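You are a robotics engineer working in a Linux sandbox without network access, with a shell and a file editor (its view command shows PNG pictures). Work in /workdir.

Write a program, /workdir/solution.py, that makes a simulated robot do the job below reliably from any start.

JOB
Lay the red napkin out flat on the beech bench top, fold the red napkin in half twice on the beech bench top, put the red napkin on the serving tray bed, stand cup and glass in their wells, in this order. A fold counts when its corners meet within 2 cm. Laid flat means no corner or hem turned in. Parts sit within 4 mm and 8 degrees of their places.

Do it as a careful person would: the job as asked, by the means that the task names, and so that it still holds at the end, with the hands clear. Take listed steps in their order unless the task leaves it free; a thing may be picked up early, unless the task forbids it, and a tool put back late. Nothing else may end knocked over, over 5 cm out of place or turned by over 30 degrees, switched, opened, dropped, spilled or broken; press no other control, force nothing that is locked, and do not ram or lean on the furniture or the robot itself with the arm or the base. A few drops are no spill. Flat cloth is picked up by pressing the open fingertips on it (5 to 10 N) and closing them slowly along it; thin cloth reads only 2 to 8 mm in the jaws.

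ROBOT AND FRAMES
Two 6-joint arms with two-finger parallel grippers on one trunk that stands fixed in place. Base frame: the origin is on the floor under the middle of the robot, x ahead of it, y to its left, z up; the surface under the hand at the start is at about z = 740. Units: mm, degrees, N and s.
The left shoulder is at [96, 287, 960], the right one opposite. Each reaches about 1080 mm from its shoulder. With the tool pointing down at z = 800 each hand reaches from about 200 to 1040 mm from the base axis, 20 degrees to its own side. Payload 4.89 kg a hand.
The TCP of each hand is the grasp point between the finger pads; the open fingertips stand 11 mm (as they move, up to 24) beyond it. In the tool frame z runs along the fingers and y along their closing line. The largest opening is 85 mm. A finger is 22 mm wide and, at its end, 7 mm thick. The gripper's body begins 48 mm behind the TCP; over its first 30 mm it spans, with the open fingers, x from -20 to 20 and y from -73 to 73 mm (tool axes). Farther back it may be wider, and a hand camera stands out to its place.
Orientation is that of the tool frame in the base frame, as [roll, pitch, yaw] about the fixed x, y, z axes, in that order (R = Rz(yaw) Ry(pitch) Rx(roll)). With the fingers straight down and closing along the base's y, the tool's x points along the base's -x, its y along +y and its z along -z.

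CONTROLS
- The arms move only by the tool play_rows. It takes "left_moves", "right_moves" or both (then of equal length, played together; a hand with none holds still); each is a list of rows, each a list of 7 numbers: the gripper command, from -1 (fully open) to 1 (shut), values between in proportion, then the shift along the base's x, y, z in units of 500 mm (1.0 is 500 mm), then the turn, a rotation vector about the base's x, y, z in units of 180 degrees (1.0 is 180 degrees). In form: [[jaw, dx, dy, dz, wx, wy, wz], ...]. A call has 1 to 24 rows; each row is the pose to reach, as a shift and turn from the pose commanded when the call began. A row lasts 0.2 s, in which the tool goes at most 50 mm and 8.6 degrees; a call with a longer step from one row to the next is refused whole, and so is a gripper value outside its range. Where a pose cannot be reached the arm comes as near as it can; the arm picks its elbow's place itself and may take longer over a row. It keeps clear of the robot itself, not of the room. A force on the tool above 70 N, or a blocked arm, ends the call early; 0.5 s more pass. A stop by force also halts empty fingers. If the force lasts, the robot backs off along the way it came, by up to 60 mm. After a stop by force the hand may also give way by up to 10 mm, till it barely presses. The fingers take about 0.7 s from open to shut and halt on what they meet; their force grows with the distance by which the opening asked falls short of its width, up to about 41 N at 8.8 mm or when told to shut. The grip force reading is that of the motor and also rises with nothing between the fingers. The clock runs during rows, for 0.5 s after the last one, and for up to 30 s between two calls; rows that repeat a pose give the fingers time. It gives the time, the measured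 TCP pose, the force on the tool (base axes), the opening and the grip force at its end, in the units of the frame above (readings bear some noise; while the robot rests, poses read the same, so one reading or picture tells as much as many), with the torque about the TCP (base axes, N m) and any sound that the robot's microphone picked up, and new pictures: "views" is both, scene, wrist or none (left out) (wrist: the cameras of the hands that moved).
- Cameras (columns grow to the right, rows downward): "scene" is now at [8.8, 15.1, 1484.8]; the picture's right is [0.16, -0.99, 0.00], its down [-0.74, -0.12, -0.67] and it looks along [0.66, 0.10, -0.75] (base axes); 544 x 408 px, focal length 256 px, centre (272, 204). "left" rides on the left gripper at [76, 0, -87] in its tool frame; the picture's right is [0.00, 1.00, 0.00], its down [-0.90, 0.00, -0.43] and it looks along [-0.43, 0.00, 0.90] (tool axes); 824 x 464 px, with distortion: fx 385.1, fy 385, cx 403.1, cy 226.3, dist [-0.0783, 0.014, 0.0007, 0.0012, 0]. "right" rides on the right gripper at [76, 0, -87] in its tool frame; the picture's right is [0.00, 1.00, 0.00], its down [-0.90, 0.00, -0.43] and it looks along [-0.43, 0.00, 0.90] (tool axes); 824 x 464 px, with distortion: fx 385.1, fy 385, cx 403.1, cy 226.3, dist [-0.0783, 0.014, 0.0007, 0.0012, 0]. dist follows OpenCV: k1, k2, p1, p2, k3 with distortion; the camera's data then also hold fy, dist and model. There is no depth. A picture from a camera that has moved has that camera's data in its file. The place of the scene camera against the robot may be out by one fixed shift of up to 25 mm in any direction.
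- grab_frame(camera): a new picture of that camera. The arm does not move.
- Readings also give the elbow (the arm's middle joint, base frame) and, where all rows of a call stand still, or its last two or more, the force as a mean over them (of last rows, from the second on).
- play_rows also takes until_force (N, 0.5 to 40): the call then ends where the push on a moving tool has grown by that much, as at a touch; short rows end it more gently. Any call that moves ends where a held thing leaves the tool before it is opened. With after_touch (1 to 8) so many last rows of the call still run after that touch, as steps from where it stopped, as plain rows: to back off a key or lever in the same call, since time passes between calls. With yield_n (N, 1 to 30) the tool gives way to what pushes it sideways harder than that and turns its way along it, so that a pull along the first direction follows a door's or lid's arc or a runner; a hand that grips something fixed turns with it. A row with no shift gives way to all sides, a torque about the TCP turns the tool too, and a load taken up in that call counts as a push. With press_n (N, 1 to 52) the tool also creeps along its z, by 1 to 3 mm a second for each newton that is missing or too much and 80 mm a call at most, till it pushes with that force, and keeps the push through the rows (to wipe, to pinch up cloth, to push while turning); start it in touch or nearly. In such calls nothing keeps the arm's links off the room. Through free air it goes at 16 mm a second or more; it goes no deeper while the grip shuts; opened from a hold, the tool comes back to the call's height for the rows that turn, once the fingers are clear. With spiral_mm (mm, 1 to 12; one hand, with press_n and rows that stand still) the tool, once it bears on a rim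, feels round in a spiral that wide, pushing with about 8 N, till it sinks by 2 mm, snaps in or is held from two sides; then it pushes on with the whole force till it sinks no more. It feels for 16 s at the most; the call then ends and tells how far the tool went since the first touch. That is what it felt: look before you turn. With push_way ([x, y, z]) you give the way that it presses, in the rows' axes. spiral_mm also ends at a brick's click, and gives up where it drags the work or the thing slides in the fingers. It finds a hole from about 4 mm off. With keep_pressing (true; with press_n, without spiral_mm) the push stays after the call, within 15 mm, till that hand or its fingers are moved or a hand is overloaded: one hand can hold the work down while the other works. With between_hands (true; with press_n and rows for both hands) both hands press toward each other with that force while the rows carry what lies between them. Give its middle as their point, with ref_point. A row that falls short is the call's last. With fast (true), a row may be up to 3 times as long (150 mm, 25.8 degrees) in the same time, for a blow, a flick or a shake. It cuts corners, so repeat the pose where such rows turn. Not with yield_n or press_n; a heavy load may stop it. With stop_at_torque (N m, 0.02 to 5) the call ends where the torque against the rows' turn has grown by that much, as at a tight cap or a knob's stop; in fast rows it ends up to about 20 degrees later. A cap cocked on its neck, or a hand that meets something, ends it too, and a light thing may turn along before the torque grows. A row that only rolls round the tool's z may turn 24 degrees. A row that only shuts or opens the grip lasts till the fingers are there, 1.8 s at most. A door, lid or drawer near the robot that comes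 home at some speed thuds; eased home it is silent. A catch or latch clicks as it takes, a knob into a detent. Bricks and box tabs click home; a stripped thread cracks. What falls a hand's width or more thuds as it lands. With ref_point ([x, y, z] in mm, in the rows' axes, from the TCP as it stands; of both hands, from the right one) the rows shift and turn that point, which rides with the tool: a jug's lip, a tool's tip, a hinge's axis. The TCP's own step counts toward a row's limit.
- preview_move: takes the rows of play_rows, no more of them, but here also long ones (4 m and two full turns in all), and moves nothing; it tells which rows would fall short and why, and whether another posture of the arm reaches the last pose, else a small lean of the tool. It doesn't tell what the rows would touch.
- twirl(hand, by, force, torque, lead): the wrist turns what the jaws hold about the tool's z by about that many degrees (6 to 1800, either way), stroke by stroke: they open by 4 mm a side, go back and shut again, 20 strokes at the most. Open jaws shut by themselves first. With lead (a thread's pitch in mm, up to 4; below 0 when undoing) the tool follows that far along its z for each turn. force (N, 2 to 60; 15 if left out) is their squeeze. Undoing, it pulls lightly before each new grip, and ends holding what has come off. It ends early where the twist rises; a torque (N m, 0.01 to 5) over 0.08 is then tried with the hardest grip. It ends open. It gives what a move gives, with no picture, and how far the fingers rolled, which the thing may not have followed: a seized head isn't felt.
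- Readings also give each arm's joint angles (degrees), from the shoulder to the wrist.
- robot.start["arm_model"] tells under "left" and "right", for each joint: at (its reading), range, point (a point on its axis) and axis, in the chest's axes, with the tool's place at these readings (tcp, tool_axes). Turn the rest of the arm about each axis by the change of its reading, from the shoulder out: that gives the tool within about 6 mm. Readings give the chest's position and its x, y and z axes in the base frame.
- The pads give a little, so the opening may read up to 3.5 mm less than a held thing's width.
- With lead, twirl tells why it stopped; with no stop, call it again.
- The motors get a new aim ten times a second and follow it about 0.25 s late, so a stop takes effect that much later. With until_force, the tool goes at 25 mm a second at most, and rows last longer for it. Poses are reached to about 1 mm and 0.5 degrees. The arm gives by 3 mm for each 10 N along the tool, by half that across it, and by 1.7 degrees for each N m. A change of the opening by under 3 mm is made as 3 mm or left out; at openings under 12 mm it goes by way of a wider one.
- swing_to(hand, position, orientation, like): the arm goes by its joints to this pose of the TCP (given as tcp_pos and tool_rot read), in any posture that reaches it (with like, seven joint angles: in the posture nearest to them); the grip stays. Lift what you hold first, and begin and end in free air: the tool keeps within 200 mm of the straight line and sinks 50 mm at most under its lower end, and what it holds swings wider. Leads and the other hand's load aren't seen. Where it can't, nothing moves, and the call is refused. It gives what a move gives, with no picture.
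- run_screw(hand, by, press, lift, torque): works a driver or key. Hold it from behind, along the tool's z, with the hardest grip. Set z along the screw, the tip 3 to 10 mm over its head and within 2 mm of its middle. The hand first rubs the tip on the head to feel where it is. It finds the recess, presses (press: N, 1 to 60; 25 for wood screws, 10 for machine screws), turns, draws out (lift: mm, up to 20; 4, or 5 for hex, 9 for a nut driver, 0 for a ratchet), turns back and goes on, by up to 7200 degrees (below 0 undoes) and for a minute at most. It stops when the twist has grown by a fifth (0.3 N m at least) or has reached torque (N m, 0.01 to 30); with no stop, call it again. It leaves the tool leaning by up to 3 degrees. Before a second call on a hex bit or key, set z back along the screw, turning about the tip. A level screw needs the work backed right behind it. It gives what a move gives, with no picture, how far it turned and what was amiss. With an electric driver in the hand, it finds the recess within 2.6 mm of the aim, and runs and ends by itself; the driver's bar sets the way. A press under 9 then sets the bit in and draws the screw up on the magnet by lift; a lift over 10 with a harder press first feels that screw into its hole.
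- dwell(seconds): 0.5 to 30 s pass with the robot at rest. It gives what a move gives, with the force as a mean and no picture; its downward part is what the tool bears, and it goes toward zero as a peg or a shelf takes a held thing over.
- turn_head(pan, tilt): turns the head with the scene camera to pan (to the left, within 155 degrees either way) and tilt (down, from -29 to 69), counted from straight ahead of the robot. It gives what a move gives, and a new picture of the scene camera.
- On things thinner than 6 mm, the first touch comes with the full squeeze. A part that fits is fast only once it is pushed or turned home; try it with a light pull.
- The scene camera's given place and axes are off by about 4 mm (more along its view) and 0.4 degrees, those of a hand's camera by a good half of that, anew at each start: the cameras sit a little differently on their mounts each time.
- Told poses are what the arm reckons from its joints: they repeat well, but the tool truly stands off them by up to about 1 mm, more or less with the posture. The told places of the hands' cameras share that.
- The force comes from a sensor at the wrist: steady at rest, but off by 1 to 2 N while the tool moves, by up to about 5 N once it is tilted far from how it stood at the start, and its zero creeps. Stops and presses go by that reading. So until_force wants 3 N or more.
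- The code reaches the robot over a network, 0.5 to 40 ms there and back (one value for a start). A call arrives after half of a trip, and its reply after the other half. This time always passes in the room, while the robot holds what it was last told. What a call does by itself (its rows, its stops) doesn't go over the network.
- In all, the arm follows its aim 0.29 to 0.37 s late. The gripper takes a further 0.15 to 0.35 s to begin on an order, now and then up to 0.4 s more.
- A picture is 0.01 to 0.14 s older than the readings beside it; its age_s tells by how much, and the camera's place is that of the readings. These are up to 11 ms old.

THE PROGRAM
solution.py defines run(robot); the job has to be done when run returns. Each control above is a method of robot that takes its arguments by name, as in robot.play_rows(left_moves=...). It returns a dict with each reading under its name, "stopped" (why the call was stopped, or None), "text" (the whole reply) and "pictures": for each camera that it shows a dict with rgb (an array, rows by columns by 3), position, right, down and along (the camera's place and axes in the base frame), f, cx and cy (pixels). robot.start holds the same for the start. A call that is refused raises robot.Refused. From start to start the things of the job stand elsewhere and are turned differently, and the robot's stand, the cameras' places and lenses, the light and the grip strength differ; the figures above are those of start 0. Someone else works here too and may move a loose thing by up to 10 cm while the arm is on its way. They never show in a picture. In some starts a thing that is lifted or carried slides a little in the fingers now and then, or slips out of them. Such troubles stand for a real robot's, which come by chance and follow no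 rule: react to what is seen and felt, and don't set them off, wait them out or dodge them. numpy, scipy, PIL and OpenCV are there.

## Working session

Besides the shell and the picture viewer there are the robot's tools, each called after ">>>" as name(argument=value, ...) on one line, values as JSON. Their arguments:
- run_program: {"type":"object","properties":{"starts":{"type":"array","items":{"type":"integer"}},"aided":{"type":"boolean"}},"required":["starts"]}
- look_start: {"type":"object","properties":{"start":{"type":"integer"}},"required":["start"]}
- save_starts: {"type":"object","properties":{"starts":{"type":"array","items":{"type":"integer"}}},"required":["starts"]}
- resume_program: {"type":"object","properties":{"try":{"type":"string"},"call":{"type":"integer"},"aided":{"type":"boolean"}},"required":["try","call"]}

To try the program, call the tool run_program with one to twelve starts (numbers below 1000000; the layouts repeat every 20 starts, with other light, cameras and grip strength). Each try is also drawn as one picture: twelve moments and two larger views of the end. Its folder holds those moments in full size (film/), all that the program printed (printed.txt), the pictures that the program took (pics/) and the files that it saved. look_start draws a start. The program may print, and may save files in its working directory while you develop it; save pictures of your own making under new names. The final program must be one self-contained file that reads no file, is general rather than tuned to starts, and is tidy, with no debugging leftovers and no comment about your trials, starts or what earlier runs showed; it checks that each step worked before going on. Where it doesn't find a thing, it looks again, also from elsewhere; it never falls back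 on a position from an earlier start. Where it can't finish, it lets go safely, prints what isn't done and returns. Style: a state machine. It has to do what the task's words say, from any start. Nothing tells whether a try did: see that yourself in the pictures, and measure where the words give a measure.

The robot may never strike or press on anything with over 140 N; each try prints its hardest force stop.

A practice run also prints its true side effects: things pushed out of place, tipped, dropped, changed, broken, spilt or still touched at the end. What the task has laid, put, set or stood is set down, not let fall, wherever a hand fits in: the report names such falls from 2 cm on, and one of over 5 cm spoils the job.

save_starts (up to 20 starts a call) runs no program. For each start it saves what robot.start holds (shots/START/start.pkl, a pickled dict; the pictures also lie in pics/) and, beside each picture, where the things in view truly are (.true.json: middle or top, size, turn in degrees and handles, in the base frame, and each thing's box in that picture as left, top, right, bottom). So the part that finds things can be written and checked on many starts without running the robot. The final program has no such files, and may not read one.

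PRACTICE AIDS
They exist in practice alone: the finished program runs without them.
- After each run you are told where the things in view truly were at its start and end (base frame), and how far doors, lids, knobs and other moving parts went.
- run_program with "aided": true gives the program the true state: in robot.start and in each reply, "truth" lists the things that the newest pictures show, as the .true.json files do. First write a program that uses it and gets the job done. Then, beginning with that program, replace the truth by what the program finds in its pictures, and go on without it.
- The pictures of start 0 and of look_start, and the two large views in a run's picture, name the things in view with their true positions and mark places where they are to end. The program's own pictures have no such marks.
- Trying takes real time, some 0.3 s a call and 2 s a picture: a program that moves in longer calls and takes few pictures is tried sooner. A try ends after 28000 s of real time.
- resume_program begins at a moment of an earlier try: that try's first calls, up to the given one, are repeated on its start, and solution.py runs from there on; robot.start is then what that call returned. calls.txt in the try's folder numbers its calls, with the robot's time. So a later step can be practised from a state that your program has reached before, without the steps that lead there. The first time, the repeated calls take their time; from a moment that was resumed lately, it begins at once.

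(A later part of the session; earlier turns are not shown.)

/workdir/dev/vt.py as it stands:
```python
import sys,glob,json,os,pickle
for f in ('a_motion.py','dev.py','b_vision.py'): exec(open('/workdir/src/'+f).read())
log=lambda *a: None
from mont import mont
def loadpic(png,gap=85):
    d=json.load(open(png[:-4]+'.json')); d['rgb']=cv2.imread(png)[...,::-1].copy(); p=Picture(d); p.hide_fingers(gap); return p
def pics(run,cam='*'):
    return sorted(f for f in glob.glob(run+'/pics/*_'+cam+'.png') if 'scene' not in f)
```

```bash
cd /workdir/src; cat d_skills.py
```

```text
# ------------------------------------------------------------------ skills

class Worker:
    """What the robot can do with its eyes and hands; each skill checks its result or raises a Setback."""

    def __init__(self, robot):
        self.hands = Hands(robot)
        self.cup, self.glass = Cup(), Glass()
        self.layout = self.napkin_xy = None
        self.laid_toward, self.doubted, self.misses = np.zeros(2), False, 0

    # --- looking

    def view(self, xy, height, hands=HANDS[::-1]):
        """A picture of xy from this height, taken by the free hand that gets most easily straight over it."""
        poses, options = self.hands.poses(), []
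        stances = [(0, 0, 12), (0, 0, 0), (0, 0, 24), (12, 0, 0), (24, 0, -12), (36, 0, -24),
                   (0, 20, 12), (0, -20, 12), (12, 30, 0), (12, -30, 0)]
        for h in (h for h in hands if not self.hands.holding[h]):
            for yaw, (ahead, aside, back) in itertools.product(np.arange(-180, 180, 30), stances):
                over = xy - height * turned(np.tan(np.radians([ahead, aside])), yaw)
                p = nearest_yaw(h, looking_down(over, height, yaw, back), prefer=poses[h][3])
                if Arm(h, p).is_possible() and (not self.hands.holding[other(h)] or room_beside(h, p, poses) > 25):
                    cost = (norm(p[:3] - poses[h][:3]) + 5 * abs(p[3] - poses[h][3]) + 400 * hands.index(h)
                            + 20 * abs(back + ahead - 12) + 50 * np.hypot(ahead, aside))
                    options.append((cost, h, p))
        for _, h, p in sorted(options, key=lambda option: option[0])[:40]:
            if self.hands.route({h: p}) is not None:
                self.hands.travel({h: p})
                return self.hands.picture(h)
        raise Setback("no place to look from")

    def see_napkin(self, around=None, height=430.0, cell=1.5):
        """The napkin's whole outline, from as many pictures as that takes."""
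        aim = centre = self.napkin_xy if around is None else around
        pictures = []
        for _ in range(4):
            pictures.append(self.view(aim, height))
            cloth = Cloth(pictures, self.layout.bench, Grid.around(centre, 380, 3.0))
            centre, unseen = cloth.centre, cloth.unseen_edge()
            if len(unseen) < 3:
                self.napkin_xy = centre
                low, high = cloth.outline.min(0) - 60, cloth.outline.max(0) + 60
                return Cloth(pictures, self.layout.bench, Grid(low, high, cell))
            aim = unseen[np.argmin(cdist(unseen, unseen).sum(1))]
            aim = aim + 40 * unit(aim - centre)
        raise Setback("the napkin's outline was not seen all round")

    def see_tail(self, plan, lay):
        """The trailing part of the cloth that was just laid."""
        aim = plan.centre - (lay.half - 70) * plan.forward
        picture = self.view(aim, 430.0)
        return Cloth([picture], self.layout.bench, Grid.around(aim, 330, 2.0))

    def locate(self, vessel, hands=HANDS[::-1]):
        xy = vessel.trace(self.view(vessel.xy, vessel.floor + vessel.height + 200, hands), vessel.xy)
        if xy is None:
            vessel.xy = None
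            raise Setback(f"the {vessel.name} is not where it was")
        vessel.xy = xy

    def locate_tray(self):
        """Looks down into the empty wells and brings the tray's place up to date."""
        tray, vessels = self.layout.tray, [v for v in self.layout.vessels if v.floor == 0]
        local = np.array([v.well for v in vessels])
        picture = self.view(tray.at(local.mean(0)), 250.0, ["left"])
        found = [v.trace_well(picture, tray.at(v.well)) for v in vessels]
        if any(xy is None for xy in found) or abs(norm(found[0] - found[-1]) - norm(local[0] - local[-1])) > 4:
            raise Setback("the tray is not where it was")
        yaw = bearing(found[0] - found[1]) - bearing(local[0] - local[1]) if len(found) > 1 else tray.yaw
        self.layout.tray = Tray(np.mean(found, axis=0) - turned(local.mean(0), yaw), yaw)
        log('tray', self.layout.tray.centre, round(yaw, 1), found)  #dev

    def calibrate(self, hand, xy, level, trace):
        """Finds how the camera sits on its mount, from a circle seen from opposite sides at two heights."""
        heights = (level + 190, level + 340)
        for yaw in Arm(hand, pose(xy, 0, 0)).azimuth + np.array([-90, -70, -110, -50, -130]):
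            poses = [looking_down(xy, z, yaw + turn) for z, turn in zip(heights + heights[::-1], (0, 0, 180, 180))]
            if all(Arm(hand, p).is_possible() for p in poses):
                break
        terms, found = [], []
        for p in poses:
            self.hands.travel({hand: p})
            self.hands.call("dwell", seconds=0.5)
            picture = self.hands.picture(hand)
            centre = trace(picture, xy)
            if centre is None:
                raise Setback("a round mark was lost from view")
            across, distance = picture.axes[:2, :2].T, picture.origin[2] - BENCH_Z - level
            terms.append(np.c_[np.eye(2), -across, -across * distance])
            found.append(centre)
        solution, *_ = np.linalg.lstsq(np.vstack(terms), np.hstack(found), rcond=None)
        misfit = np.abs(np.vstack(terms) @ solution - np.hstack(found)).max()
        log('calibrated', hand, solution[:4], solution[4:] * 57.3, 'misfit', round(misfit, 2))  #dev
        if misfit > 1.5:
            raise Setback("a round mark moved while it was measured")
        self.hands.mounting[hand] = self.hands.mounting[hand] + solution[2:]
        return solution[:2]

    # --- cup and glass

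    def vessel_grips(self, hand, vessel):
        """Upright grips round the rim, clear of the handle and of the other vessel, best first."""
        neighbour = self.cup if vessel is self.glass else self.glass
        apart, options = neighbour.xy - vessel.xy, []
        for yaw in np.arange(-180, 180, 15.0):
            p = nearest_yaw(hand, pose(vessel.xy, vessel.floor + vessel.height - 28, yaw))
            off_handle = 0 if vessel.handle is None else abs(wrap(yaw - vessel.handle, 180))
            fingers = np.outer([-60, 60], heading(yaw + 90))
            room = np.linalg.norm(fingers - apart, axis=1).min()
            arms = [Arm(hand, at_height(p, z)) for z in (height_of(p), Hands.TRAVEL_HEIGHT)]
            if off_handle < 45 and room > 55 and arms[1].spare_reach() > 4 and all(a.is_possible() for a in arms):
                cost = off_handle / 30 + max(110 - room, 0) / 20 + abs(p[3] - Arm(hand, p).azimuth) / 90
                options.append((cost, p))
        return [p for _, p in sorted(options, key=lambda option: option[0])]

    def carry_way(self, hand, vessel, goal, napkin):
        """Points from the vessel to the goal that keep on the bench, clear of the other vessel and,
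        unless it lies on the tray and there is no way round, of the napkin."""
        neighbour = self.cup if vessel is self.glass else self.glass
        off_cloth = napkin.grid.depth(~napkin.mask, border=False)

        def rooms(xy):
            reach = np.linalg.norm(xy - Arm.base_of(hand)[:2], axis=-1)
            return np.array([np.minimum(self.layout.bench.depth(xy) - 45, Arm.walls[1] - 195 - xy[..., 1]),
                             reach - 300, 880 - reach,
                             np.linalg.norm(xy - neighbour.xy, axis=-1) - 115,
                             napkin.grid.sample(off_cloth, xy, outside=999) - 65])

        least = np.minimum(rooms(np.array([vessel.xy, goal])).min(1) - 3, 0)
        for count in (5, 4)[:1 + int(self.layout.tray.distance(napkin.centre) < 0)]:
            way = way_between(vessel.xy, goal, lambda xy: (rooms(xy) >= least[:, None, None])[:count].all(0))
            if way is not None and np.linalg.norm(np.diff(way, axis=0), axis=1).sum() < norm(goal - vessel.xy) + 300:
                return way
        return None

    def parking_way(self, hand, vessel, napkin):
        """A way for the left hand to a free spot off the workplace, or for the right hand to hand it over."""
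        layout, workplace = self.layout, self.layout.workplace()
        neighbour = self.cup if vessel is self.glass else self.glass
        spots = layout.bench.grid(30.0).points().reshape(-1, 2)
        free = ((layout.bench.depth(spots) > 50) & (spots[:, 1] < Arm.walls[1] - 195) & (layout.tray.distance(spots) > 70)
                & (np.linalg.norm(spots - neighbour.xy, axis=1) > 135) & (cdist(spots, napkin.outline).min(1) > 90))
        for h in {hand, "left"}:
            free &= np.abs(np.linalg.norm(spots - Arm.base_of(h)[:2], axis=1) - 575) < 225
        cost = np.linalg.norm(spots - vessel.xy, axis=1)
        if hand == "left":
            bed, well = layout.tray.at(Tray.BED), layout.tray.at(vessel.well)
            to_well = np.linspace(spots, well, 12)
            cost = (np.linalg.norm(spots - well, axis=1)
                    + 2 * np.maximum(190 - np.linalg.norm(to_well - bed, axis=-1), 0).max(0)
                    + 3 * np.maximum(300 - cdist(spots, np.linspace(workplace, bed, 12)).min(1), 0)
                    + 4 * np.maximum(500 - np.linalg.norm(spots - workplace, axis=1), 0)
                    + 4 * np.maximum(workplace[1] + 380 - spots[:, 1], 0))
        if norm(vessel.xy - Arm.base_of(hand)[:2]) > 850 or not self.vessel_grips(hand, vessel):
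            return None
        spots = (spot for spot in spots[free][np.argsort(cost[free])] if all(
            Arm(h, pose(spot + (0, 15), z, 0)).is_possible() for h in {hand, "left"} for z in (15, 70, 130)))
        ways = (self.carry_way(hand, vessel, spot, napkin) for spot in itertools.islice(spots, 12))
        return next((way for way in ways if way is not None), None)

    def move_vessel(self, hand, vessel, way, floor):
        """Carries the vessel, just clear of what is under it, and sets it down on the floor at the way's end."""
        hands, goal = self.hands, way[-1]
        grip = next((p for p in self.vessel_grips(hand, vessel)
                     if hands.route({hand: shifted(p, up=55)}) is not None), None)
        if grip is None:
            raise Setback(f"no grip on the {vessel.name}")
        hands.travel({hand: shifted(grip, up=55)})
        seen = vessel.trace(hands.picture(hand), vessel.xy, strict=False)
        if seen is None or norm(seen - vessel.xy) > 8:
            raise Setback(f"the {vessel.name} has moved")
        if hands.move({hand: [grip]}, step=5.0, until_force=8):
            raise Setback(f"the fingers met the {vessel.name} too early")
        hands.grip([hand], [2 * vessel.radius + 10] * 2 + [2 * vessel.radius - 7] * 4)
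        show(hands, 'gripped ' + vessel.name)  #dev
        if abs(hands.gap(hand) - 2 * vessel.radius) > 5.5:
            raise Setback(f"the {vessel.name} was not gripped")
        hands.holding[hand] = vessel
        standing = height_of(grip) - vessel.floor
        tray = self.layout.tray
        ground = Tray.HEIGHT * (tray.distance(way) < 75) + 14 * (np.linalg.norm(way - tray.at(Tray.BED), axis=1) < 150)
        heights = standing + 10 + ndimage.maximum_filter1d(ground, 3)
        swing = Arm(hand, pose(goal, 0, 0)).azimuth - Arm(hand, grip).azimuth
        swing = np.clip(grip[3], *grip[3] + swing + np.array([-25, 25])) - grip[3]
        poses = [pose(xy, z, grip[3] + swing * t) for xy, z, t in zip(way, heights, np.linspace(0, 1, len(way)))]
        stride = max(1, int(24 / np.linalg.norm(np.diff(way, axis=0), axis=1).max()))
        hands.move({hand: poses[:-1:stride] + poses[-1:]}, step=25.0)
        vessel.xy = goal
        self.set_down(hand, at_height(poses[-1], standing + floor), feel=floor > 0)
        vessel.floor = floor

    def set_down(self, hand, goal, feel=False):
        """Lowers a held vessel until it bears; if that is too early, it feels for the well."""
        hands, vessel = self.hands, self.hands.holding[hand]
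        carrying = hands.force(hand)[2]
        for _ in range(4):
            touched = hands.move({hand: [shifted(goal, up=-4)]}, step=2.5, short=True, until_force=4)
            show(hands, f'touched {touched} {hands.pose(hand)[2] - goal[2]:.1f} carrying {carrying}')  #dev
            if not touched or hands.pose(hand)[2] < goal[2] + 1 or hands.force(hand)[2] > carrying + 2.5:
                break
        if feel and hands.pose(hand)[2] > goal[2] + 3:
            hands.grip([hand], [hands.jaw[hand]] * 3, press_n=6, spiral_mm=4)
            show(hands, f'spiralled {hands.pose(hand)[2] - goal[2]:.1f}')  #dev
        hands.holding[hand] = None
        hands.grip([hand], [2 * vessel.radius + 8] * 2 + [OPEN - 5] * 2)
        hands.move({hand: [shifted(hands.pose(hand), up=55)]}, step=20.0, short=True)

    # --- cloth

    def pinch(self, grips, opening, force=7.0, expected=None):
        """Presses the open fingertips on the cloth and closes them slowly along it."""
        hands, names = self.hands, list(grips)
        hands.travel({h: at_height(p, HOVER) for h, p in grips.items()}, gap=opening)
        self.confirm(names[-1], expected)
        hands.move({h: [at_height(p, 5 + 0.15 * norm(p[4:]) + self.layout.level(p))] for h, p in grips.items()},
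                   step=25.0)
        closing = [*np.arange(opening - 5, 44, -5), *np.arange(min(opening - 10, 42), 11, -10)]
        hands.grip(names, [opening] * 5 + closing + [0] * 6, press_n=force)
        show(hands, 'pinched')  #dev
        hands.holding.update({h: "napkin" for h in names})
        if min(map(hands.gap, names)) < 1.0:
            self.release(names, opening)
            self.misses += 1
            raise Missed("the fingers closed on nothing")
        self.misses = 0

    def confirm(self, hand, expected):
        """Makes sure, just before touching it, that the napkin still lies as it was seen."""
        self.doubted = expected is not None and not self.doubted and expected.has_moved_in(self.hands.picture(hand))
        if self.doubted:
            raise Setback("the napkin has moved")

    def check_cloth_held(self):
        for h in HANDS:
            if self.hands.holding[h] == "napkin" and self.hands.gap(h) < 0.7:
                self.hands.holding[h] = None
                raise Setback(f"the {h} hand has no cloth")

    def edge_grips(self, hand, xy, closing, poses, room=Hands.ROOM):
        """The grips that close along this direction at xy and keep clear of a hand that holds the cloth."""
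        grips = [grip_at(hand, xy, bearing(closing) + turn) for turn in (90, -90)]
        grips = [p for p in grips if p is not None and (other(hand) not in poses or all(
            room_beside(hand, at_height(p, z), poses) > room for z in (0, Hands.TRAVEL_HEIGHT)))]
        return sorted(grips, key=lambda p: abs(p[3] - Arm(hand, p).azimuth) + 5 * norm(p[4:]))

    def pick(self, hand, places, opening):
        """Pinches the cloth at the first of these places, each with its closing direction, that the hand gets to."""
        holders = {h: p for h, p in self.hands.poses().items() if self.hands.holding[h]}
        for (xy, closing), twist in itertools.product(places, (0, 20, -20)):
            for grip in self.edge_grips(hand, xy, turned(closing, twist), holders):
                if self.hands.route({hand: at_height(grip, HOVER)}) is not None:
                    return self.pinch({hand: grip}, opening)
        raise Setback("no edge of the napkin is within reach")

    def pick_tip_of(self, hand, cloth, tips):
        """Pinches a ridge that runs into a tip, the farther in the more often it has been missed."""
        depth = 24 + 6 * self.misses
        self.pick(hand, [(tip - depth * cloth.outward(tip), left_of(cloth.outward(tip))) for tip in tips], 44)

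    def sweep(self, corner, outward):
        """Brushes outward over a corner, just clear of flat cloth, so that what stands up is laid down."""
        for h in sorted(HANDS, key=lambda h: norm(corner - Arm.base_of(h)[:2])):
            for grip in self.edge_grips(h, corner + 12 * outward, outward, {}):
                last = at_height(grip, 4 + 0.2 * norm(grip[4:]))
                first = shifted(last, -62 * outward)
                if self.hands.route({h: at_height(first, HOVER)}) is not None:
                    self.hands.travel({h: at_height(first, HOVER)}, gap=0.0)
                    self.hands.move({h: [first]}, step=25.0)
                    self.hands.move({h: [last, at_height(last, 30)]}, step=10.0)
                    return

    def lay(self, plan, taut=None, pause=1.0):
        """Lifts the held cloth till it hangs, draws it out to the width taut and lays it down."""
        hands, laying = self.hands, plan.laying
        hands.move(plan.lifting, step=35.0)
        hands.call("dwell", seconds=pause)
        self.check_cloth_held()
        truth(hands, 'hang')  #dev
        if taut:
            before = hands.poses()
            apart = before["left"][:2] - before["right"][:2]
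            spread = unit(apart) * np.clip(taut - norm(apart), 0, 70) / 2
            if norm(spread) > 1:
                hands.move({h: [within_reach(h, shifted(before[h], SIDE[h] * spread))] for h in HANDS},
                           step=3.0, until_force=3.5)
                show(hands, f'stretched from {norm(apart):.0f} to {norm(hands.pose("left")[:2] - hands.pose("right")[:2]):.0f}')  #dev
                laying = {h: [within_reach(h, shifted(p, hands.pose(h)[:2] - before[h][:2])) for p in way]
                          for h, way in laying.items()}
        hands.move({h: [at_height(p, height_of(p) + self.layout.level(p) * (height_of(p) < 20)) for p in way[1:]]
                    for h, way in laying.items()}, step=25.0)
        self.check_cloth_held()
        self.napkin_xy, self.laid_toward = plan.centre, plan.forward

    def release(self, names, opening=34.0):
        """Opens the fingers and draws them back along themselves."""
        hands = self.hands
        for h in names:
            hands.holding[h] = None
        poses = {h: hands.pose(h) for h in names}
        hands.move({h: [shifted(p, up=6)] * 3 for h, p in poses.items()}, gap=opening, short=True)
        hands.move({h: [within_reach(h, p - np.r_[90 * tool_axes(p)[:, 2], 0, 0, 0])] for h, p in poses.items()},
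                   short=True)

    def plan_pair(self, options, plan_lay):
        """The first of these pairs of grips that the hands get to and from which a lay can follow, with that lay."""
        for grips in options:
            if self.hands.route({h: at_height(p, HOVER) for h, p in grips.items()}) is not None:
                plan = plan_lay(grips)
                if plan:
                    return grips, plan
        return None, None

    def lay_held(self, lay, picker=None, taut=None):
        """Lays the cloth down roughly, from the points at which it is held, so that the picker gets at its tail."""
        grips = {h: p for h, p in self.hands.poses().items() if self.hands.holding[h]}
        if len(grips) == 1:
            self.hands.travel({other(*grips): Hands.REST[other(*grips)]})
        poses = self.hands.poses()
        line = bearing(poses["left"][:2] - poses["right"][:2])

        def tail_is_free(centre, forward, ends):
            tails = centre - lay.half * forward + np.outer([-50, 50], left_of(forward))
            return all(self.edge_grips(picker, tail, left_of(forward), ends, 30) for tail in tails)

        for check in [tail_is_free] * bool(picker) + [None]:
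            plan = lay.plan(self.layout, grips, poses, [line + 90, line - 90] * (len(grips) - 1),
                            [-20 * SIDE.get(picker, 0)], check)
            if plan:
                log('lay', plan.centre, round(bearing(plan.forward)), check is not None)  #dev
                self.lay(plan, taut)
                truth(self.hands, 'laid')  #dev
                return plan
        raise Setback("no room to lay the napkin down")

    def let_go(self):
        """Sets down whatever is held and lifts the open hands clear."""
        hands = self.hands
        for step in [self.put_vessel_down, self.put_cloth_down] * 3:
            with contextlib.suppress(Setback):
                step()
        hands.holding = {h: None for h in HANDS}
        hands.grip(HANDS, [max(70.0, *hands.jaw.values())] * 3)
        low = {h: p for h, p in hands.poses().items() if height_of(p) < Hands.TRAVEL_HEIGHT - 10}
        if low:
            hands.move({h: [within_reach(h, at_height(p, Hands.TRAVEL_HEIGHT))] for h, p in low.items()},
                       step=30.0, short=True)

    def put_vessel_down(self):
        for h, held in self.hands.holding.items():
            if isinstance(held, Vessel):
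                held.xy = None
                self.set_down(h, at_height(self.hands.pose(h), held.height - 28))

    def put_cloth_down(self):
        hands = self.hands
        poses = {h: p for h, p in hands.poses().items() if hands.holding[h] == "napkin" and height_of(p) > 45}
        for share in (1.0, 0.5, 0.0)[:3 * bool(poses)]:
            inward = share * (self.layout.workplace() - middle_of(poses))
            ways = {h: [within_reach(h, at_height(shifted(p, inward), 25))] for h, p in poses.items()}
            if hands.is_free(hands.poses(), ways):
                return hands.move(ways, step=30.0)
```

```bash
cd /workdir/src; cat e_job.py
```

```text
# ------------------------------------------------------------------ the state machine

class Job(Worker):
    """Each state is a method that does one step and returns the next state."""
    MOST_SETBACKS, MOST_STEPS = 14, 90

    def __init__(self, robot):
        super().__init__(robot)
        self.calibrated = set()
        self.folds = self.relays = self.picks = self.pulls = 0
        self.napkin_served = False
        self.cloth = self.quad = self.plan = self.holder = self.closed_corner = None
        self.holds_corner = self.swept = False

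    def run(self):
        state, setbacks = self.survey, 0
        for _ in range(self.MOST_STEPS):
            log('==', state.__name__, self.hands.reading['time_s'])  #dev
            if state.__name__ == V.get('stop') or self.hands.reading['time_s'] > V.get('limit', 2000) or setbacks > V.get('setbacks', 99): break  #dev
            try:
                state = state()
            except Setback as setback:
                print(f"{state.__name__}: {setback}")
                log('SETBACK', setback)  #dev
                setbacks += 1
                if isinstance(setback, Missed) and self.misses < 3:
                    state = state if any(self.hands.holding.values()) else self.look_at_napkin
                else:
                    state = self.recover
            if state is None or setbacks > self.MOST_SETBACKS:
                break
        self.finish()

    def finish(self):
        try:
            self.let_go()
            self.hands.travel(Hands.REST)
        except Setback as setback:
            print(f"finish: {setback}")
        undone = [what for what, done in (
            ("fold the napkin twice", self.folds == 2), ("put the napkin on the tray", self.napkin_served),
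            ("stand the cup in its well", self.cup.served), ("stand the glass in its well", self.glass.served))
            if not done]
        print("Not done: " + "; ".join(undone) if undone else "Done.")

    def recover(self):
        if "napkin" in self.hands.holding.values() and self.folds < 2:
            self.folds = 0
        self.misses = 0
        self.let_go()
        return self.survey

    def survey(self):
        """Looks over the whole bench with both hands and finds everything on it."""
        hands, pictures = self.hands, []
        for x, back in ((510, 25), (630, 0)):
            hands.travel({h: looking_down((x, y), 480, 0, back) for h, y in zip(HANDS, (450, -170))})
            pictures += [hands.picture(h) for h in HANDS]
        bench = self.layout.bench if self.layout else Bench(pictures)
        Arm.walls = bench.high
        self.layout = Layout(bench, Tray.find(pictures, bench), (self.cup, self.glass))
        self.cloth = Cloth(pictures, bench, bench.grid(3.0))
        self.napkin_xy = self.cloth.centre
        grid = bench.grid(1.5)
        points = grid.points()
        allowed = ((bench.depth(points) > 15) * (self.cloth.grid.sample(np.float32(self.cloth.mask), points) < 0.5)
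                   * np.where(self.layout.tray.distance(points) < 0, 0.7, 1.0))
        for vessel in (self.cup, self.glass):
            if vessel.xy is None:
                vessel.xy = vessel.search(pictures, grid, allowed)
                if vessel.xy is None:
                    raise Setback(f"the {vessel.name} was not found")
                vessel.parked = False
                vessel.floor = 0.0 if self.layout.tray.distance(vessel.xy) > 0 else 10.0
            allowed *= np.linalg.norm(points - vessel.xy, axis=-1) > 45
        log('layout', bench.low, bench.high, self.layout.tray.centre, self.layout.tray.yaw, self.cup.xy, self.glass.xy, self.napkin_xy, self.layout.workplace())  #dev
        return self.prepare

    def prepare(self):
        """Calibrates each hand's camera once, and then goes on with whatever is still to do."""
        glass = self.glass
        if "left" not in self.calibrated:
            try:
                self.locate_tray()
            except Setback:
                self.layout.tray = Tray(self.layout.tray.centre, self.layout.tray.yaw + 180)
                self.locate_tray()
            self.calibrate("left", self.layout.tray.at(glass.well), Tray.HEIGHT, glass.trace_well)
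            self.calibrated.add("left")
        if "right" not in self.calibrated:
            near, glass.xy = glass.xy, None
            glass.xy = self.calibrate("right", near, glass.height, glass.trace)
            self.calibrated.add("right")
        if self.napkin_served:
            return self.serve_vessel
        return self.clear_workplace

    def clear_workplace(self):
        """Stands the cup and the glass aside, where the left hand can fetch them later."""
        in_the_way = [v for v in self.layout.vessels
                      if not v.parked and (v.floor > 0 or norm(v.xy - self.layout.workplace()) < 480)]
        for vessel in sorted(in_the_way, key=lambda v: norm(v.xy - Arm.base_of("left")[:2])):
            self.locate(vessel)
            for hand in HANDS:
                way = self.parking_way(hand, vessel, self.cloth)
                if way is not None:
                    self.move_vessel(hand, vessel, way, 0.0)
                    vessel.parked = hand == "left"
                    return self.clear_workplace
        if in_the_way:
            raise Setback("no way to stand the cup and the glass aside")
        return self.look_at_napkin

    def look_at_napkin(self):
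        return (self.inspect, self.check_first_fold, self.check_second_fold)[self.folds]

    # --- laying the napkin flat

    def inspect(self):
        """Decides from the napkin's outline how to get it flat."""
        self.folds = 0
        self.cloth = self.see_napkin()
        quad = self.quad = Quad(self.cloth)
        share = quad.area / NAPKIN ** 2
        log('quad share', round(share, 3), 'sides', quad.sides, 'diag', quad.diagonals, 'blunt', quad.bluntness, 'dents', quad.dents, 'corners', quad.corners.round().tolist())  #dev
        truth(self.hands, 'inspected', fresh=False)  #dev
        spread = (share > 0.93 and quad.sides.min() > NAPKIN - 20 and quad.dents.max() < 18
                  and self.layout.room(quad.corners).min() > 0)
        if spread and quad.bluntness.max() > 5 and not self.swept:
            return self.smooth_corners
        if spread and quad.bluntness.max() < 7:
            self.relays = 0
            if self.pulls < 3 and (np.ptp(quad.diagonals) > 6 or quad.diagonals.min() < 1.4 * NAPKIN):
                return self.square_up
            return self.first_fold
        self.swept = False
        self.pulls = 0
        if share > 0.55 and self.relays < 4:
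            return self.relay
        self.relays = 0
        return self.pick_tip

    def pick_tip(self):
        tips = self.cloth.tips()[:3]
        start = self.picks // 2 % len(tips)
        self.picks += 1
        self.holder, self.holds_corner = "right" if self.cloth.centre[1] < 150 else "left", False
        self.pick_tip_of(self.holder, self.cloth, tips[start:] + tips[:start])
        return self.hang_from_one

    def hang_from_one(self):
        self.plan = self.lay_held(FROM_ONE_POINT, other(self.holder))
        return self.take_tail

    def take_tail(self):
        """Cloth that hangs from one point ends in a corner; a corner is held if that is a diagonal away."""
        picker, cloth = other(self.holder), self.see_tail(self.plan, FROM_ONE_POINT)
        held = self.hands.pose(self.holder)[:2]
        tip = cloth.outline[np.argmax(np.linalg.norm(cloth.outline - held, axis=1))]
        log('tail', tip, round(norm(tip - held)))  #dev
        if norm(tip - held) > (1.08 if self.holds_corner else 1.15) * NAPKIN:
            across = left_of(unit(held - tip))
            sides = sorted(cloth.beside(tip, 110), key=lambda xy: -abs((xy - tip) @ across))
            self.pick(picker, [(xy - 15 * cloth.outward(xy), cloth.outward(xy)) for xy in sides], 46)
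            return self.hang_from_slant
        if norm(tip - held) < 0.85 * NAPKIN:
            self.release([self.holder])
        self.pick_tip_of(picker, cloth, [tip])
        if self.hands.holding[self.holder]:
            self.release([self.holder])
        self.holder, self.holds_corner = picker, True
        return self.hang_from_one

    def hang_from_slant(self):
        """Held at a corner and beside the opposite one, the cloth trails a corner that adjoins the held one."""
        self.plan = self.lay_held(FROM_A_SLANT, other(self.holder))
        self.release([other(self.holder)])
        return self.take_corner

    def take_corner(self):
        cloth = self.see_tail(self.plan, FROM_A_SLANT)
        tip = cloth.outline[np.argmin(cloth.outline @ self.plan.forward)]
        log('tail', tip, round(norm(tip - self.hands.pose(self.holder)[:2])))  #dev
        self.pick_tip_of(other(self.holder), cloth, [tip])
        return self.hang_from_corners

    def hang_from_corners(self):
        self.lay_held(FROM_TWO_CORNERS, taut=NAPKIN - 30)
        self.release(HANDS, 46)
        return self.inspect

    def relay(self):
        """Takes the best hem by its ends, rather the one that trailed last, and lays the napkin down afresh, the same side up."""
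        quad, inset, side = self.quad, 12.0, 42.0
        flaws = (quad.bluntness + np.roll(quad.bluntness, -1) + quad.dents / 2
                 + np.abs(quad.sides - NAPKIN) / 3)
        flaws -= [20 * left_of(quad.along(k)) @ self.laid_toward for k in range(4)]
        for k in np.argsort(flaws):
            along, inward = quad.along(k), left_of(quad.along(k))
            ends = [corner + way * (side + blunt) * along for corner, blunt, way in zip(
                (quad.corner(k), quad.corner(k + 1)), np.roll(np.maximum(quad.bluntness - 4, 0), -k), (1, -1))]
            shares = [(end - quad.corner(k)) @ along / quad.sides[k] for end in ends]
            points = [quad.on_side(k, share) + inset * inward for share in shares]
            grips, plan = self.plan_pair(pairs_of_grips(*points)[:4], lambda grips: FROM_A_HEM.plan(
                self.layout, grips, grips, [bearing(-inward)], [0, 180]))
            if plan:
                log('relay side', k, flaws, plan.centre, bearing(plan.forward))  #dev
                self.pinch(grips, 40, expected=self.cloth)
                self.relays += 1
                self.lay(plan, taut=norm(points[0] - points[1]) + NAPKIN + 2 - quad.sides[k])
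                self.release(HANDS, 40)
                return self.inspect
        return self.pick_tip

    def smooth_corners(self):
        self.swept = True
        for corner in self.quad.corners[self.quad.bluntness > 5]:
            self.sweep(corner, unit(corner - self.quad.centre))
        return self.inspect

    def square_up(self):
        """Presses on the ends of the shorter diagonal and draws them apart."""
        self.pulls += 1
        hands, k = self.hands, int(np.argmin(self.quad.diagonals))
        a, b = self.quad.corner(k), self.quad.corner(k + 2)
        pull = np.clip(1.425 * NAPKIN - self.quad.diagonals[k], 5, 25)
        for grips in pairs_of_grips(a - 28 * unit(a - b), b + 28 * unit(a - b)):
            hover = {h: at_height(p, HOVER) for h, p in grips.items()}
            if hands.route(hover) is not None:
                hands.travel(hover, gap=0.0)
                self.confirm("right", self.cloth)
                hands.move({h: [at_height(p, 4)] for h, p in grips.items()}, step=25.0)
                hands.grip(HANDS, [0] * 5, press_n=4)
                outward = unit(grips["left"][:2] - grips["right"][:2]) * pull / 2
                hands.move({h: [shifted(p, SIDE[h] * outward)] for h, p in hands.poses().items()}, step=2.0, press_n=4)
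                hands.move({h: [at_height(p, HOVER)] for h, p in hands.poses().items()})
                break
        return self.inspect

    # --- folding

    def first_fold(self):
        """Lifts the napkin by the ends of a middle line, so that it hangs doubled, and lays it down."""
        quad, options = self.quad, []
        for k in sorted((0, 1), key=lambda k: -abs(quad.along(k)[0])):
            a, b = quad.on_side(k), quad.on_side(k + 2)
            options += pairs_of_grips(a + 14 * unit(b - a), b + 14 * unit(a - b))[:3]

        def allows_second(centre):
            return all(self.second_grips(centre + (87, aside), centre + (-87, aside)) for aside in (-12, 12))

        grips, plan = self.plan_pair(options, lambda grips: FIRST_FOLD.plan(self.layout, grips, allows_second))
        if plan is None:
            return self.relay
        log('F1 plan', plan.centre, grips)  #dev
        self.pinch(grips, 44, V.get('f1', 7.0), expected=self.cloth)
        truth(self.hands, 'pinch1')  #dev
        self.lay(plan)
        self.release(HANDS, 30)
        self.folds = 1
        return self.check_first_fold

    @staticmethod
    def second_grips(spine, hems):
        """The left hand by the middle of the fold, the right one well inside the middle of the hems."""
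        a, b = spine + V.get('ins', 18) * unit(hems - spine), hems + V.get('inh', 40) * unit(spine - hems)
        return [grips for grips in pairs_of_grips(a, b) if norm(grips["left"][:2] - a) < 1]

    def check_first_fold(self):
        self.cloth = self.see_napkin(height=380.0, cell=1.0)
        quad = self.quad = Quad(self.cloth)
        log('fold1 sides', quad.sides, 'blunt', quad.bluntness, 'dents', quad.dents, 'corners', quad.corners.round().tolist())  #dev
        truth(self.hands, 'FOLD1', fresh=False)  #dev
        return self.second_fold

    def second_fold(self):
        """Does the same across the doubled napkin, with a wide pinch that takes both layers."""
        quad, self.closed_corner = self.quad, heading(45)
        k = int(np.argmin([left_of(quad.along(k))[0] for k in range(4)]))

        def allows_towing(centre):
            return len(tow_ways(self.layout, centre + 100 * self.closed_corner, centre)) > 1

        grips, plan = self.plan_pair(self.second_grips(quad.on_side(k), quad.on_side(k + 2)),
                                     lambda grips: SECOND_FOLD.plan(self.layout, grips, allows_towing))
        if plan is None:
            raise Setback("no room for the second fold")
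        log('F2 plan', plan.centre, grips)  #dev
        self.pinch(grips, V.get('op2', 76), V.get('f2', 5.0), expected=self.cloth)
        truth(self.hands, 'pinch2')  #dev
        [self.hands.picture(h) for h in HANDS]  #dev
        self.lay(plan)
        self.release(HANDS, 30)
        self.folds = 2
        return self.check_second_fold

    def check_second_fold(self):
        self.cloth = self.see_napkin(height=320.0, cell=1.0)
        quad = self.quad = Quad(self.cloth)
        log('fold2 sides', quad.sides, 'blunt', quad.bluntness, 'dents', quad.dents, 'corners', quad.corners.round().tolist())  #dev
        truth(self.hands, 'FOLD2', fresh=False)  #dev
        return self.serve_napkin

    # --- serving

    def serve_napkin(self):
        """Draws the folded napkin onto the tray's bed by its closed corner."""
        hands, quad = self.hands, self.quad
        self.locate_tray()
        k = int(np.argmax(quad.corners @ self.closed_corner))
        facing = unit(quad.corner(k) - quad.centre)
        spot = quad.tips[k] - 22 * facing
        for (fingers, turns), side in itertools.product(tow_ways(self.layout, spot, quad.centre), (0, 180)):
            grip = grip_at("left", spot, bearing(facing) + side)
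            if grip is None:
                continue
            way = [within_reach("left", pose(xy, 32, grip[3] + turn)) for xy, turn in zip(fingers, turns)]
            way = way[:-2] + [at_height(way[-2], 26), at_height(way[-1], 16)]
            if Hands.is_free({"left": grip, "right": Hands.REST["right"]}, {"left": way}):
                break
        else:
            raise Setback("no way onto the tray")
        hands.travel({"left": at_height(grip, Hands.TRAVEL_HEIGHT), "right": Hands.REST["right"]})
        self.pinch({"left": grip}, 56, expected=self.cloth)
        hands.move({"left": way}, step=25.0)
        self.check_cloth_held()
        self.release(["left"], 56)
        self.napkin_xy, self.closed_corner = self.layout.tray.at(Tray.BED), heading(bearing(facing) + turns[-1])
        return self.check_served

    def check_served(self):
        self.cloth = self.see_napkin(height=320.0, cell=1.0)
        quad = self.quad = Quad(self.cloth)
        tray = self.layout.tray
        log('served off', quad.centre - tray.at(Tray.BED), 'turn', wrap(bearing(quad.along(0)) - tray.yaw, 90))  #dev
        truth(self.hands, 'SERVED', fresh=False)  #dev
        self.napkin_served = True
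        return self.serve_vessel

    def serve_vessel(self):
        """Stands the cup, and then the glass, in its well."""
        vessel = next((v for v in (self.cup, self.glass) if not v.served), None)
        if vessel is None:
            return None
        if vessel.floor == 0:
            self.locate_tray()
        well = self.layout.tray.at(vessel.well)
        self.locate(vessel, ["left"])
        way = self.carry_way("left", vessel, well, self.cloth)
        if way is None:
            raise Setback(f"no way to carry the {vessel.name}")
        self.move_vessel("left", vessel, way, Tray.FLOOR)
        self.locate(vessel, ["left"])
        log('vessel off', vessel.xy - well)  #dev
        vessel.served = norm(vessel.xy - well) < 3
        return self.serve_vessel


def run(robot):
    V.update(variant())  #dev
    Job(robot).run()
```

```bash
cd /workdir; ls runs | tail -15; ls runs/071_start4 runs/071_start4/film 2>/dev/null | head -60; cat dev/sm.py dev/sn.py dev/cat.py dev/lg.sh dev/q.py
```

```text
068_start4
069_start4
070_start4
071_start0
071_start1
071_start10
071_start11
071_start2
071_start3
071_start4
071_start5
071_start6
071_start7
071_start8
071_start9
runs/071_start4:
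calls.txt
film
film.png
log.txt
pics
printed.txt
solution.py

runs/071_start4/film:
00_0s.png
01_40s.png
02_75s.png
03_100s.png
04_142s.png
05_186s.png
06_249s.png
07_310s.png
08_392s.png
09_430s.png
10_467s.png
11_500s.png
import sys,glob,re
# compact summary of logs: sm.py run [starts]
run=sys.argv[1]
for d in sorted(glob.glob(f'/workdir/runs/{run}_start*'),key=lambda d:int(d.split('start')[1])):
    s=d.split('start')[1]
    if len(sys.argv)>2 and s not in sys.argv[2:]: continue
    out=[]
    for l in open(d+'/log.txt'):
        w=l.split()
        if l.startswith('== '):
            n={'pick_tip':'TIP','hang_from_slant':'SL','hang_from_corners':'CO','relay':'RE','square_up':'SQ','first_fold':'F1','second_fold':'F2','serve_napkin':'TOW','serve_vessel':'V','smooth_corners':'SW','unfold':'UNF'}.get(w[1])
            if n: out.append(n)
            t=w[2]
        elif l.startswith('tail'): out.append('t'+w[-1])
        elif l.startswith('pinched'):
            g=re.findall(r'gap ([\d.-]+)',l); out.append('('+'/'.join(x for x in g if float(x)<20)+')')
        elif l.startswith('quad share'):
            f=lambda k:[float(x) for x in re.search(k+r' \[(.*?)\]',l).group(1).split()]
            out.append(f"[{float(w[2]):.2f}"+(f" s{min(f('sides')):.0f} b{max(f('blunt')):.0f} d{max(f('dents')):.0f} x{max(f('diag'))-min(f('diag')):.0f}]" if float(w[2])>0.85 else ']'))
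        elif l.startswith('T FOLD') or l.startswith('T SERVED'): out.append('<'+w[1][-1]+' '+' '.join(l.split('pairs')[1].strip(' []\n').split()[:3 if w[1]!='FOLD1' else 2])+'>')
        elif l.startswith('SETBACK'): out.append('!'+''.join(w[-2:])[:14] if 'stopped' not in l else '!slip' if 'held thing' in l else '!FORCE')
        elif l.startswith('vessel off') or l.startswith('served off'): out.append(' '.join(w[2:]))
    print(s,'T'+t+':',*out)
# sn.py run tag start:index ... -> top-down views of what the program saw at logged moments
from vt import *
import re
def timed(d):
    ts=[float(l.split()[1]) for l in open(d+'/calls.txt') if 'grab_frame' in l]
    fs=sorted(glob.glob(d+'/pics/*.png'))[3:]
    return list(zip(ts,fs))
def colour(P,g,z=2.):
    m=Map(P,g,z)
    return np.ascontiguousarray(np.dstack([np.exp(m.mix(np.float32(v)))-6 for v in np.eye(3)[::-1]]).clip(0,255).astype(np.uint8))
def moments(d,tag):
    out=[];t0=0
    for l in open(d+'/log.txt'):
        if l.startswith('== '): t0=float(l.split()[2])
        if l.startswith('T '+tag): out.append((t0,float(l.split()[3]),np.array(eval(l[l.index('[['):l.index(']]')+2]))))
    return out
if __name__=='__main__':
    run,tag=sys.argv[1:3]; ims=[]; half=float(os.environ.get('HALF',240)); px=int(os.environ.get('PX',380))
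    for a in sys.argv[3:]:
        s,idx=a.split(':'); d=f'/workdir/runs/{run}_start{s}'; M=moments(d,tag)
        for i in (range(len(M)) if idx=='*' else map(int,idx.split(','))):
            t0,t1,oc=M[i]
            P=[loadpic(f) for t,f in timed(d) if t0<t<=t1+0.05 and 'scene' not in f]
            c=(oc[:,:2].min(0)+oc[:,:2].max(0))/2
            if tag=='FOLD1' or tag=='FOLD2' or tag=='SERVED':
                g=Grid.around(c,330,3.); m=Map(P,g,2.); r=g.morph((m.mix(RED)>0.45)&m.seen,cv2.MORPH_CLOSE,8); lab,n=ndimage.label(r); k=1+np.argmax(ndimage.sum(r,lab,range(1,n+1))); c=g.points()[lab==k].mean(0)
            g=Grid.around(c,half,2*half/px); im=colour(P,g)
            for q in oc: cv2.circle(im,tuple(((q[:2]-g.low)/g.cell)[::-1].astype(int).tolist()),3,(255,0,0),-1)
            im=np.ascontiguousarray(im[::-1,::-1][:px,:px]); cv2.putText(im,f'{s}:{i}',(3,15),0,0.55,(0,255,0),2); ims.append(im)
    n=int(os.environ.get('COLS',4))
    while len(ims)%n: ims.append(ims[0]*0)
    cv2.imwrite('m.png',np.vstack([np.hstack(ims[i:i+n]) for i in range(0,len(ims),n)]))
# cat.py N name1 name2...: tile the named pictures of the last N runs
import sys,glob,cv2,numpy as np,os
ds=sorted(glob.glob('/workdir/runs/*_start*'))[-int(sys.argv[1]):]; px=int(os.environ.get('PX',440)); ims=[]
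for d in ds:
    for n in sys.argv[2:]:
        im=cv2.imread(f'{d}/{n}.png')
        if im is None: im=np.zeros((px,px,3),np.uint8)
        im=cv2.resize(im,(px*im.shape[1]//im.shape[0],px),interpolation=cv2.INTER_AREA); cv2.putText(im,os.path.basename(d).replace('_start',':')+' '+n,(3,14),0,0.5,(0,255,0),1); ims.append(im)
n=int(os.environ.get('COLS',min(4,len(ims))))
while len(ims)%n: ims.append(ims[0]*0)
cv2.imwrite('/workdir/dev/m.png',np.vstack([np.hstack(ims[i:i+n]) for i in range(0,len(ims),n)]))
#!/bin/sh
# lg.sh N [pattern]: logs of the last N runs
for d in $(ls -d /workdir/runs/*_start* | tail -$1); do echo "# $(basename $d)"; grep -E "${2:-.}" $d/log.txt | sed 's/ t [0-9.]* / /' | cut -c1-200; done
import os,json,shutil
def queue(vs):
    shutil.rmtree('/workdir/dev/q',ignore_errors=True); os.makedirs('/workdir/dev/q'); os.chmod('/workdir/dev/q',0o777)
    for i,v in enumerate(vs): json.dump(v,open(f'/workdir/dev/q/{i:03d}.todo','w'))
```

```bash
cd /workdir/dev; python3 sm.py 071 2>&1 | cut -c1-600 | head -80
```

```text
0 T482.5: [0.37] TIP (2.4) t326 (2.0/2.4) t343 (2.0/2.0) t417 (2.0/2.0) SL t255 (1.5/2.0) CO [0.78] RE (2.0/2.0) [0.99 s336 b14 d11 x15] SW [0.93 s322 b6 d10 x10] RE (2.4/2.0) [0.99 s338 b11 d21 x20] RE (2.9/2.0) [1.00 s342 b17 d16 x11] SW [0.96 s335 b11 d14 x10] RE (2.4/2.0) [0.98 s331 b22 d19 x32] TIP (2.0)
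1 T484.3: [0.36] TIP (2.0) t226 (2.4) t309 (2.4/6.8) t332 (2.0/2.0) t362 (2.0/7.2) t274 (6.8) t341 (2.0/2.0) t339 (2.0/1.6) t343 (2.0/2.0) t265 (0.0) !onnothing [0.26] TIP (3.2) t298 (1.6/3.2)
2 T481.7: [0.36] TIP (2.0) t233 (2.4) t318 (2.4/1.6) t404 (5.2/1.6) SL t323 (2.0/1.6) CO [0.89 s290 b10 d7 x1] RE (2.4/2.0) [0.97 s323 b6 d15 x41] RE (2.8/4.0) [0.97 s334 b6 d8 x16] SW [1.00 s346 b11 d18 x17] RE (3.2/2.0) [0.98 s327 b5 d13 x39] RE (2.4/2.0) [0.98 s337 b5 d8 x16] SW [0.98 s338 b4 d10 x23] SQ [0.99 s345 b5 d14 x10] SQ
3 T482.8: [0.36] TIP (6.2) t203 (6.2) t266 (7.4) t275 (1.6) t301 (1.6/2.3) t351 (2.0/2.0) t302 (2.0/5.9) t299 (2.3/2.7) t344 (2.0/2.3) t365 (5.9/2.3) t299 (2.7/3.9)
4 T492.3: [0.37] TIP (9.2) t240 (5.9) t269 (4.4) t298 (1.9/2.2) t376 (1.9/5.5) t345 (6.3/3.0) t347 (1.5/8.5) t339 (5.2/7.0) t261 (4.8) t363 (1.9/1.9) t420 (1.9/6.7) SL
5 T419.4: [0.35] TIP (11.1) t450 (3.6/10.8) SL t313 (3.9/11.1) CO [0.80] RE (2.4/2.4) [0.96 s284 b10 d18 x30] RE (2.4/2.4) [0.98 s337 b6 d16 x20] SW !allround [0.98 s334 b5 d16 x22] SQ [1.00 s349 b6 d18 x2] F1 (2.1/2.1) <1 4.1 17.7> F2 (3.6/4.8) <2 8.5 15.4 29.1> TOW
6 T367.1: [0.37] TIP (1.9) t382 (4.0/1.9) t396 (1.6/5.9) SL t275 (1.6/1.6) CO [0.88 s308 b11 d14 x3] RE (1.9/2.5) [0.99 s347 b4 d14 x3] F1 (4.0/4.0) <1 12.2 14.9> F2 (2.8/3.7) <2 11.8 14.3 31.8> TOW
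7 T492.5: [0.36] TIP (1.9) t343 (1.9/1.9) t368 (1.9/1.9) t382 (2.9/1.9) SL t227 (1.9/1.9) CO [0.39] TIP (2.9) t415 (6.7/2.9) SL t232 (1.9/2.9) CO [0.57] RE (3.6/2.4) [0.75] RE (8.9/2.4) [0.83] RE (1.9/2.4)
8 T484.6: [0.37] TIP (2.1) t206 (6.0) t228 (2.1) t361 (3.9/2.1) t352 (2.1/2.9) t344 (4.7/2.9) t433 (1.6/6.8) SL !slip [0.33] TIP (2.9) t366 (2.1/2.9) t378 (2.1/3.1) SL t288 (2.1/3.9) CO
9 T482.8: [0.36] TIP (4.8) t331 (1.9/1.9) t367 (1.9/1.9) t374 (1.9/1.9) t406 (1.9/1.9) SL t265 (1.9/0.0) !onnothing t265 (1.9/1.9) CO [0.83] RE (2.4/1.9) [0.98 s339 b12 d12 x8] SW [0.99 s340 b6 d9 x14] SQ [1.00 s347 b9 d12 x2] RE (1.9/1.9) [1.00 s347 b5 d13 x9] SW [1.00 s349 b7 d14 x4] F1 (1.9/1.9)
10 T493.7: [0.37] TIP (2.1) t398 (4.7/2.1) t352 (2.3/5.7) t334 (8.1/2.1) t287 (6.5) t395 (6.8/2.1) SL !slip [0.26] TIP (2.3) t380 (2.1/2.3) t358 (2.1/2.3) t311 (2.1/2.3)
11 T481.9: !hasmoved !itwas [0.36] TIP (4.3) t344 (4.7/2.3) t371 (2.3/1.6) t359 (2.3/1.6) t300 (2.3/2.0) t418 (8.6/2.0) SL t273 (1.6/2.0) CO [0.82] RE (9.0/3.5) [0.96 s339 b5 d15 x15] SW [0.95 s337 b8 d15 x22] RE (2.3/2.7) [0.99 s342 b14 d9 x3] SW
```

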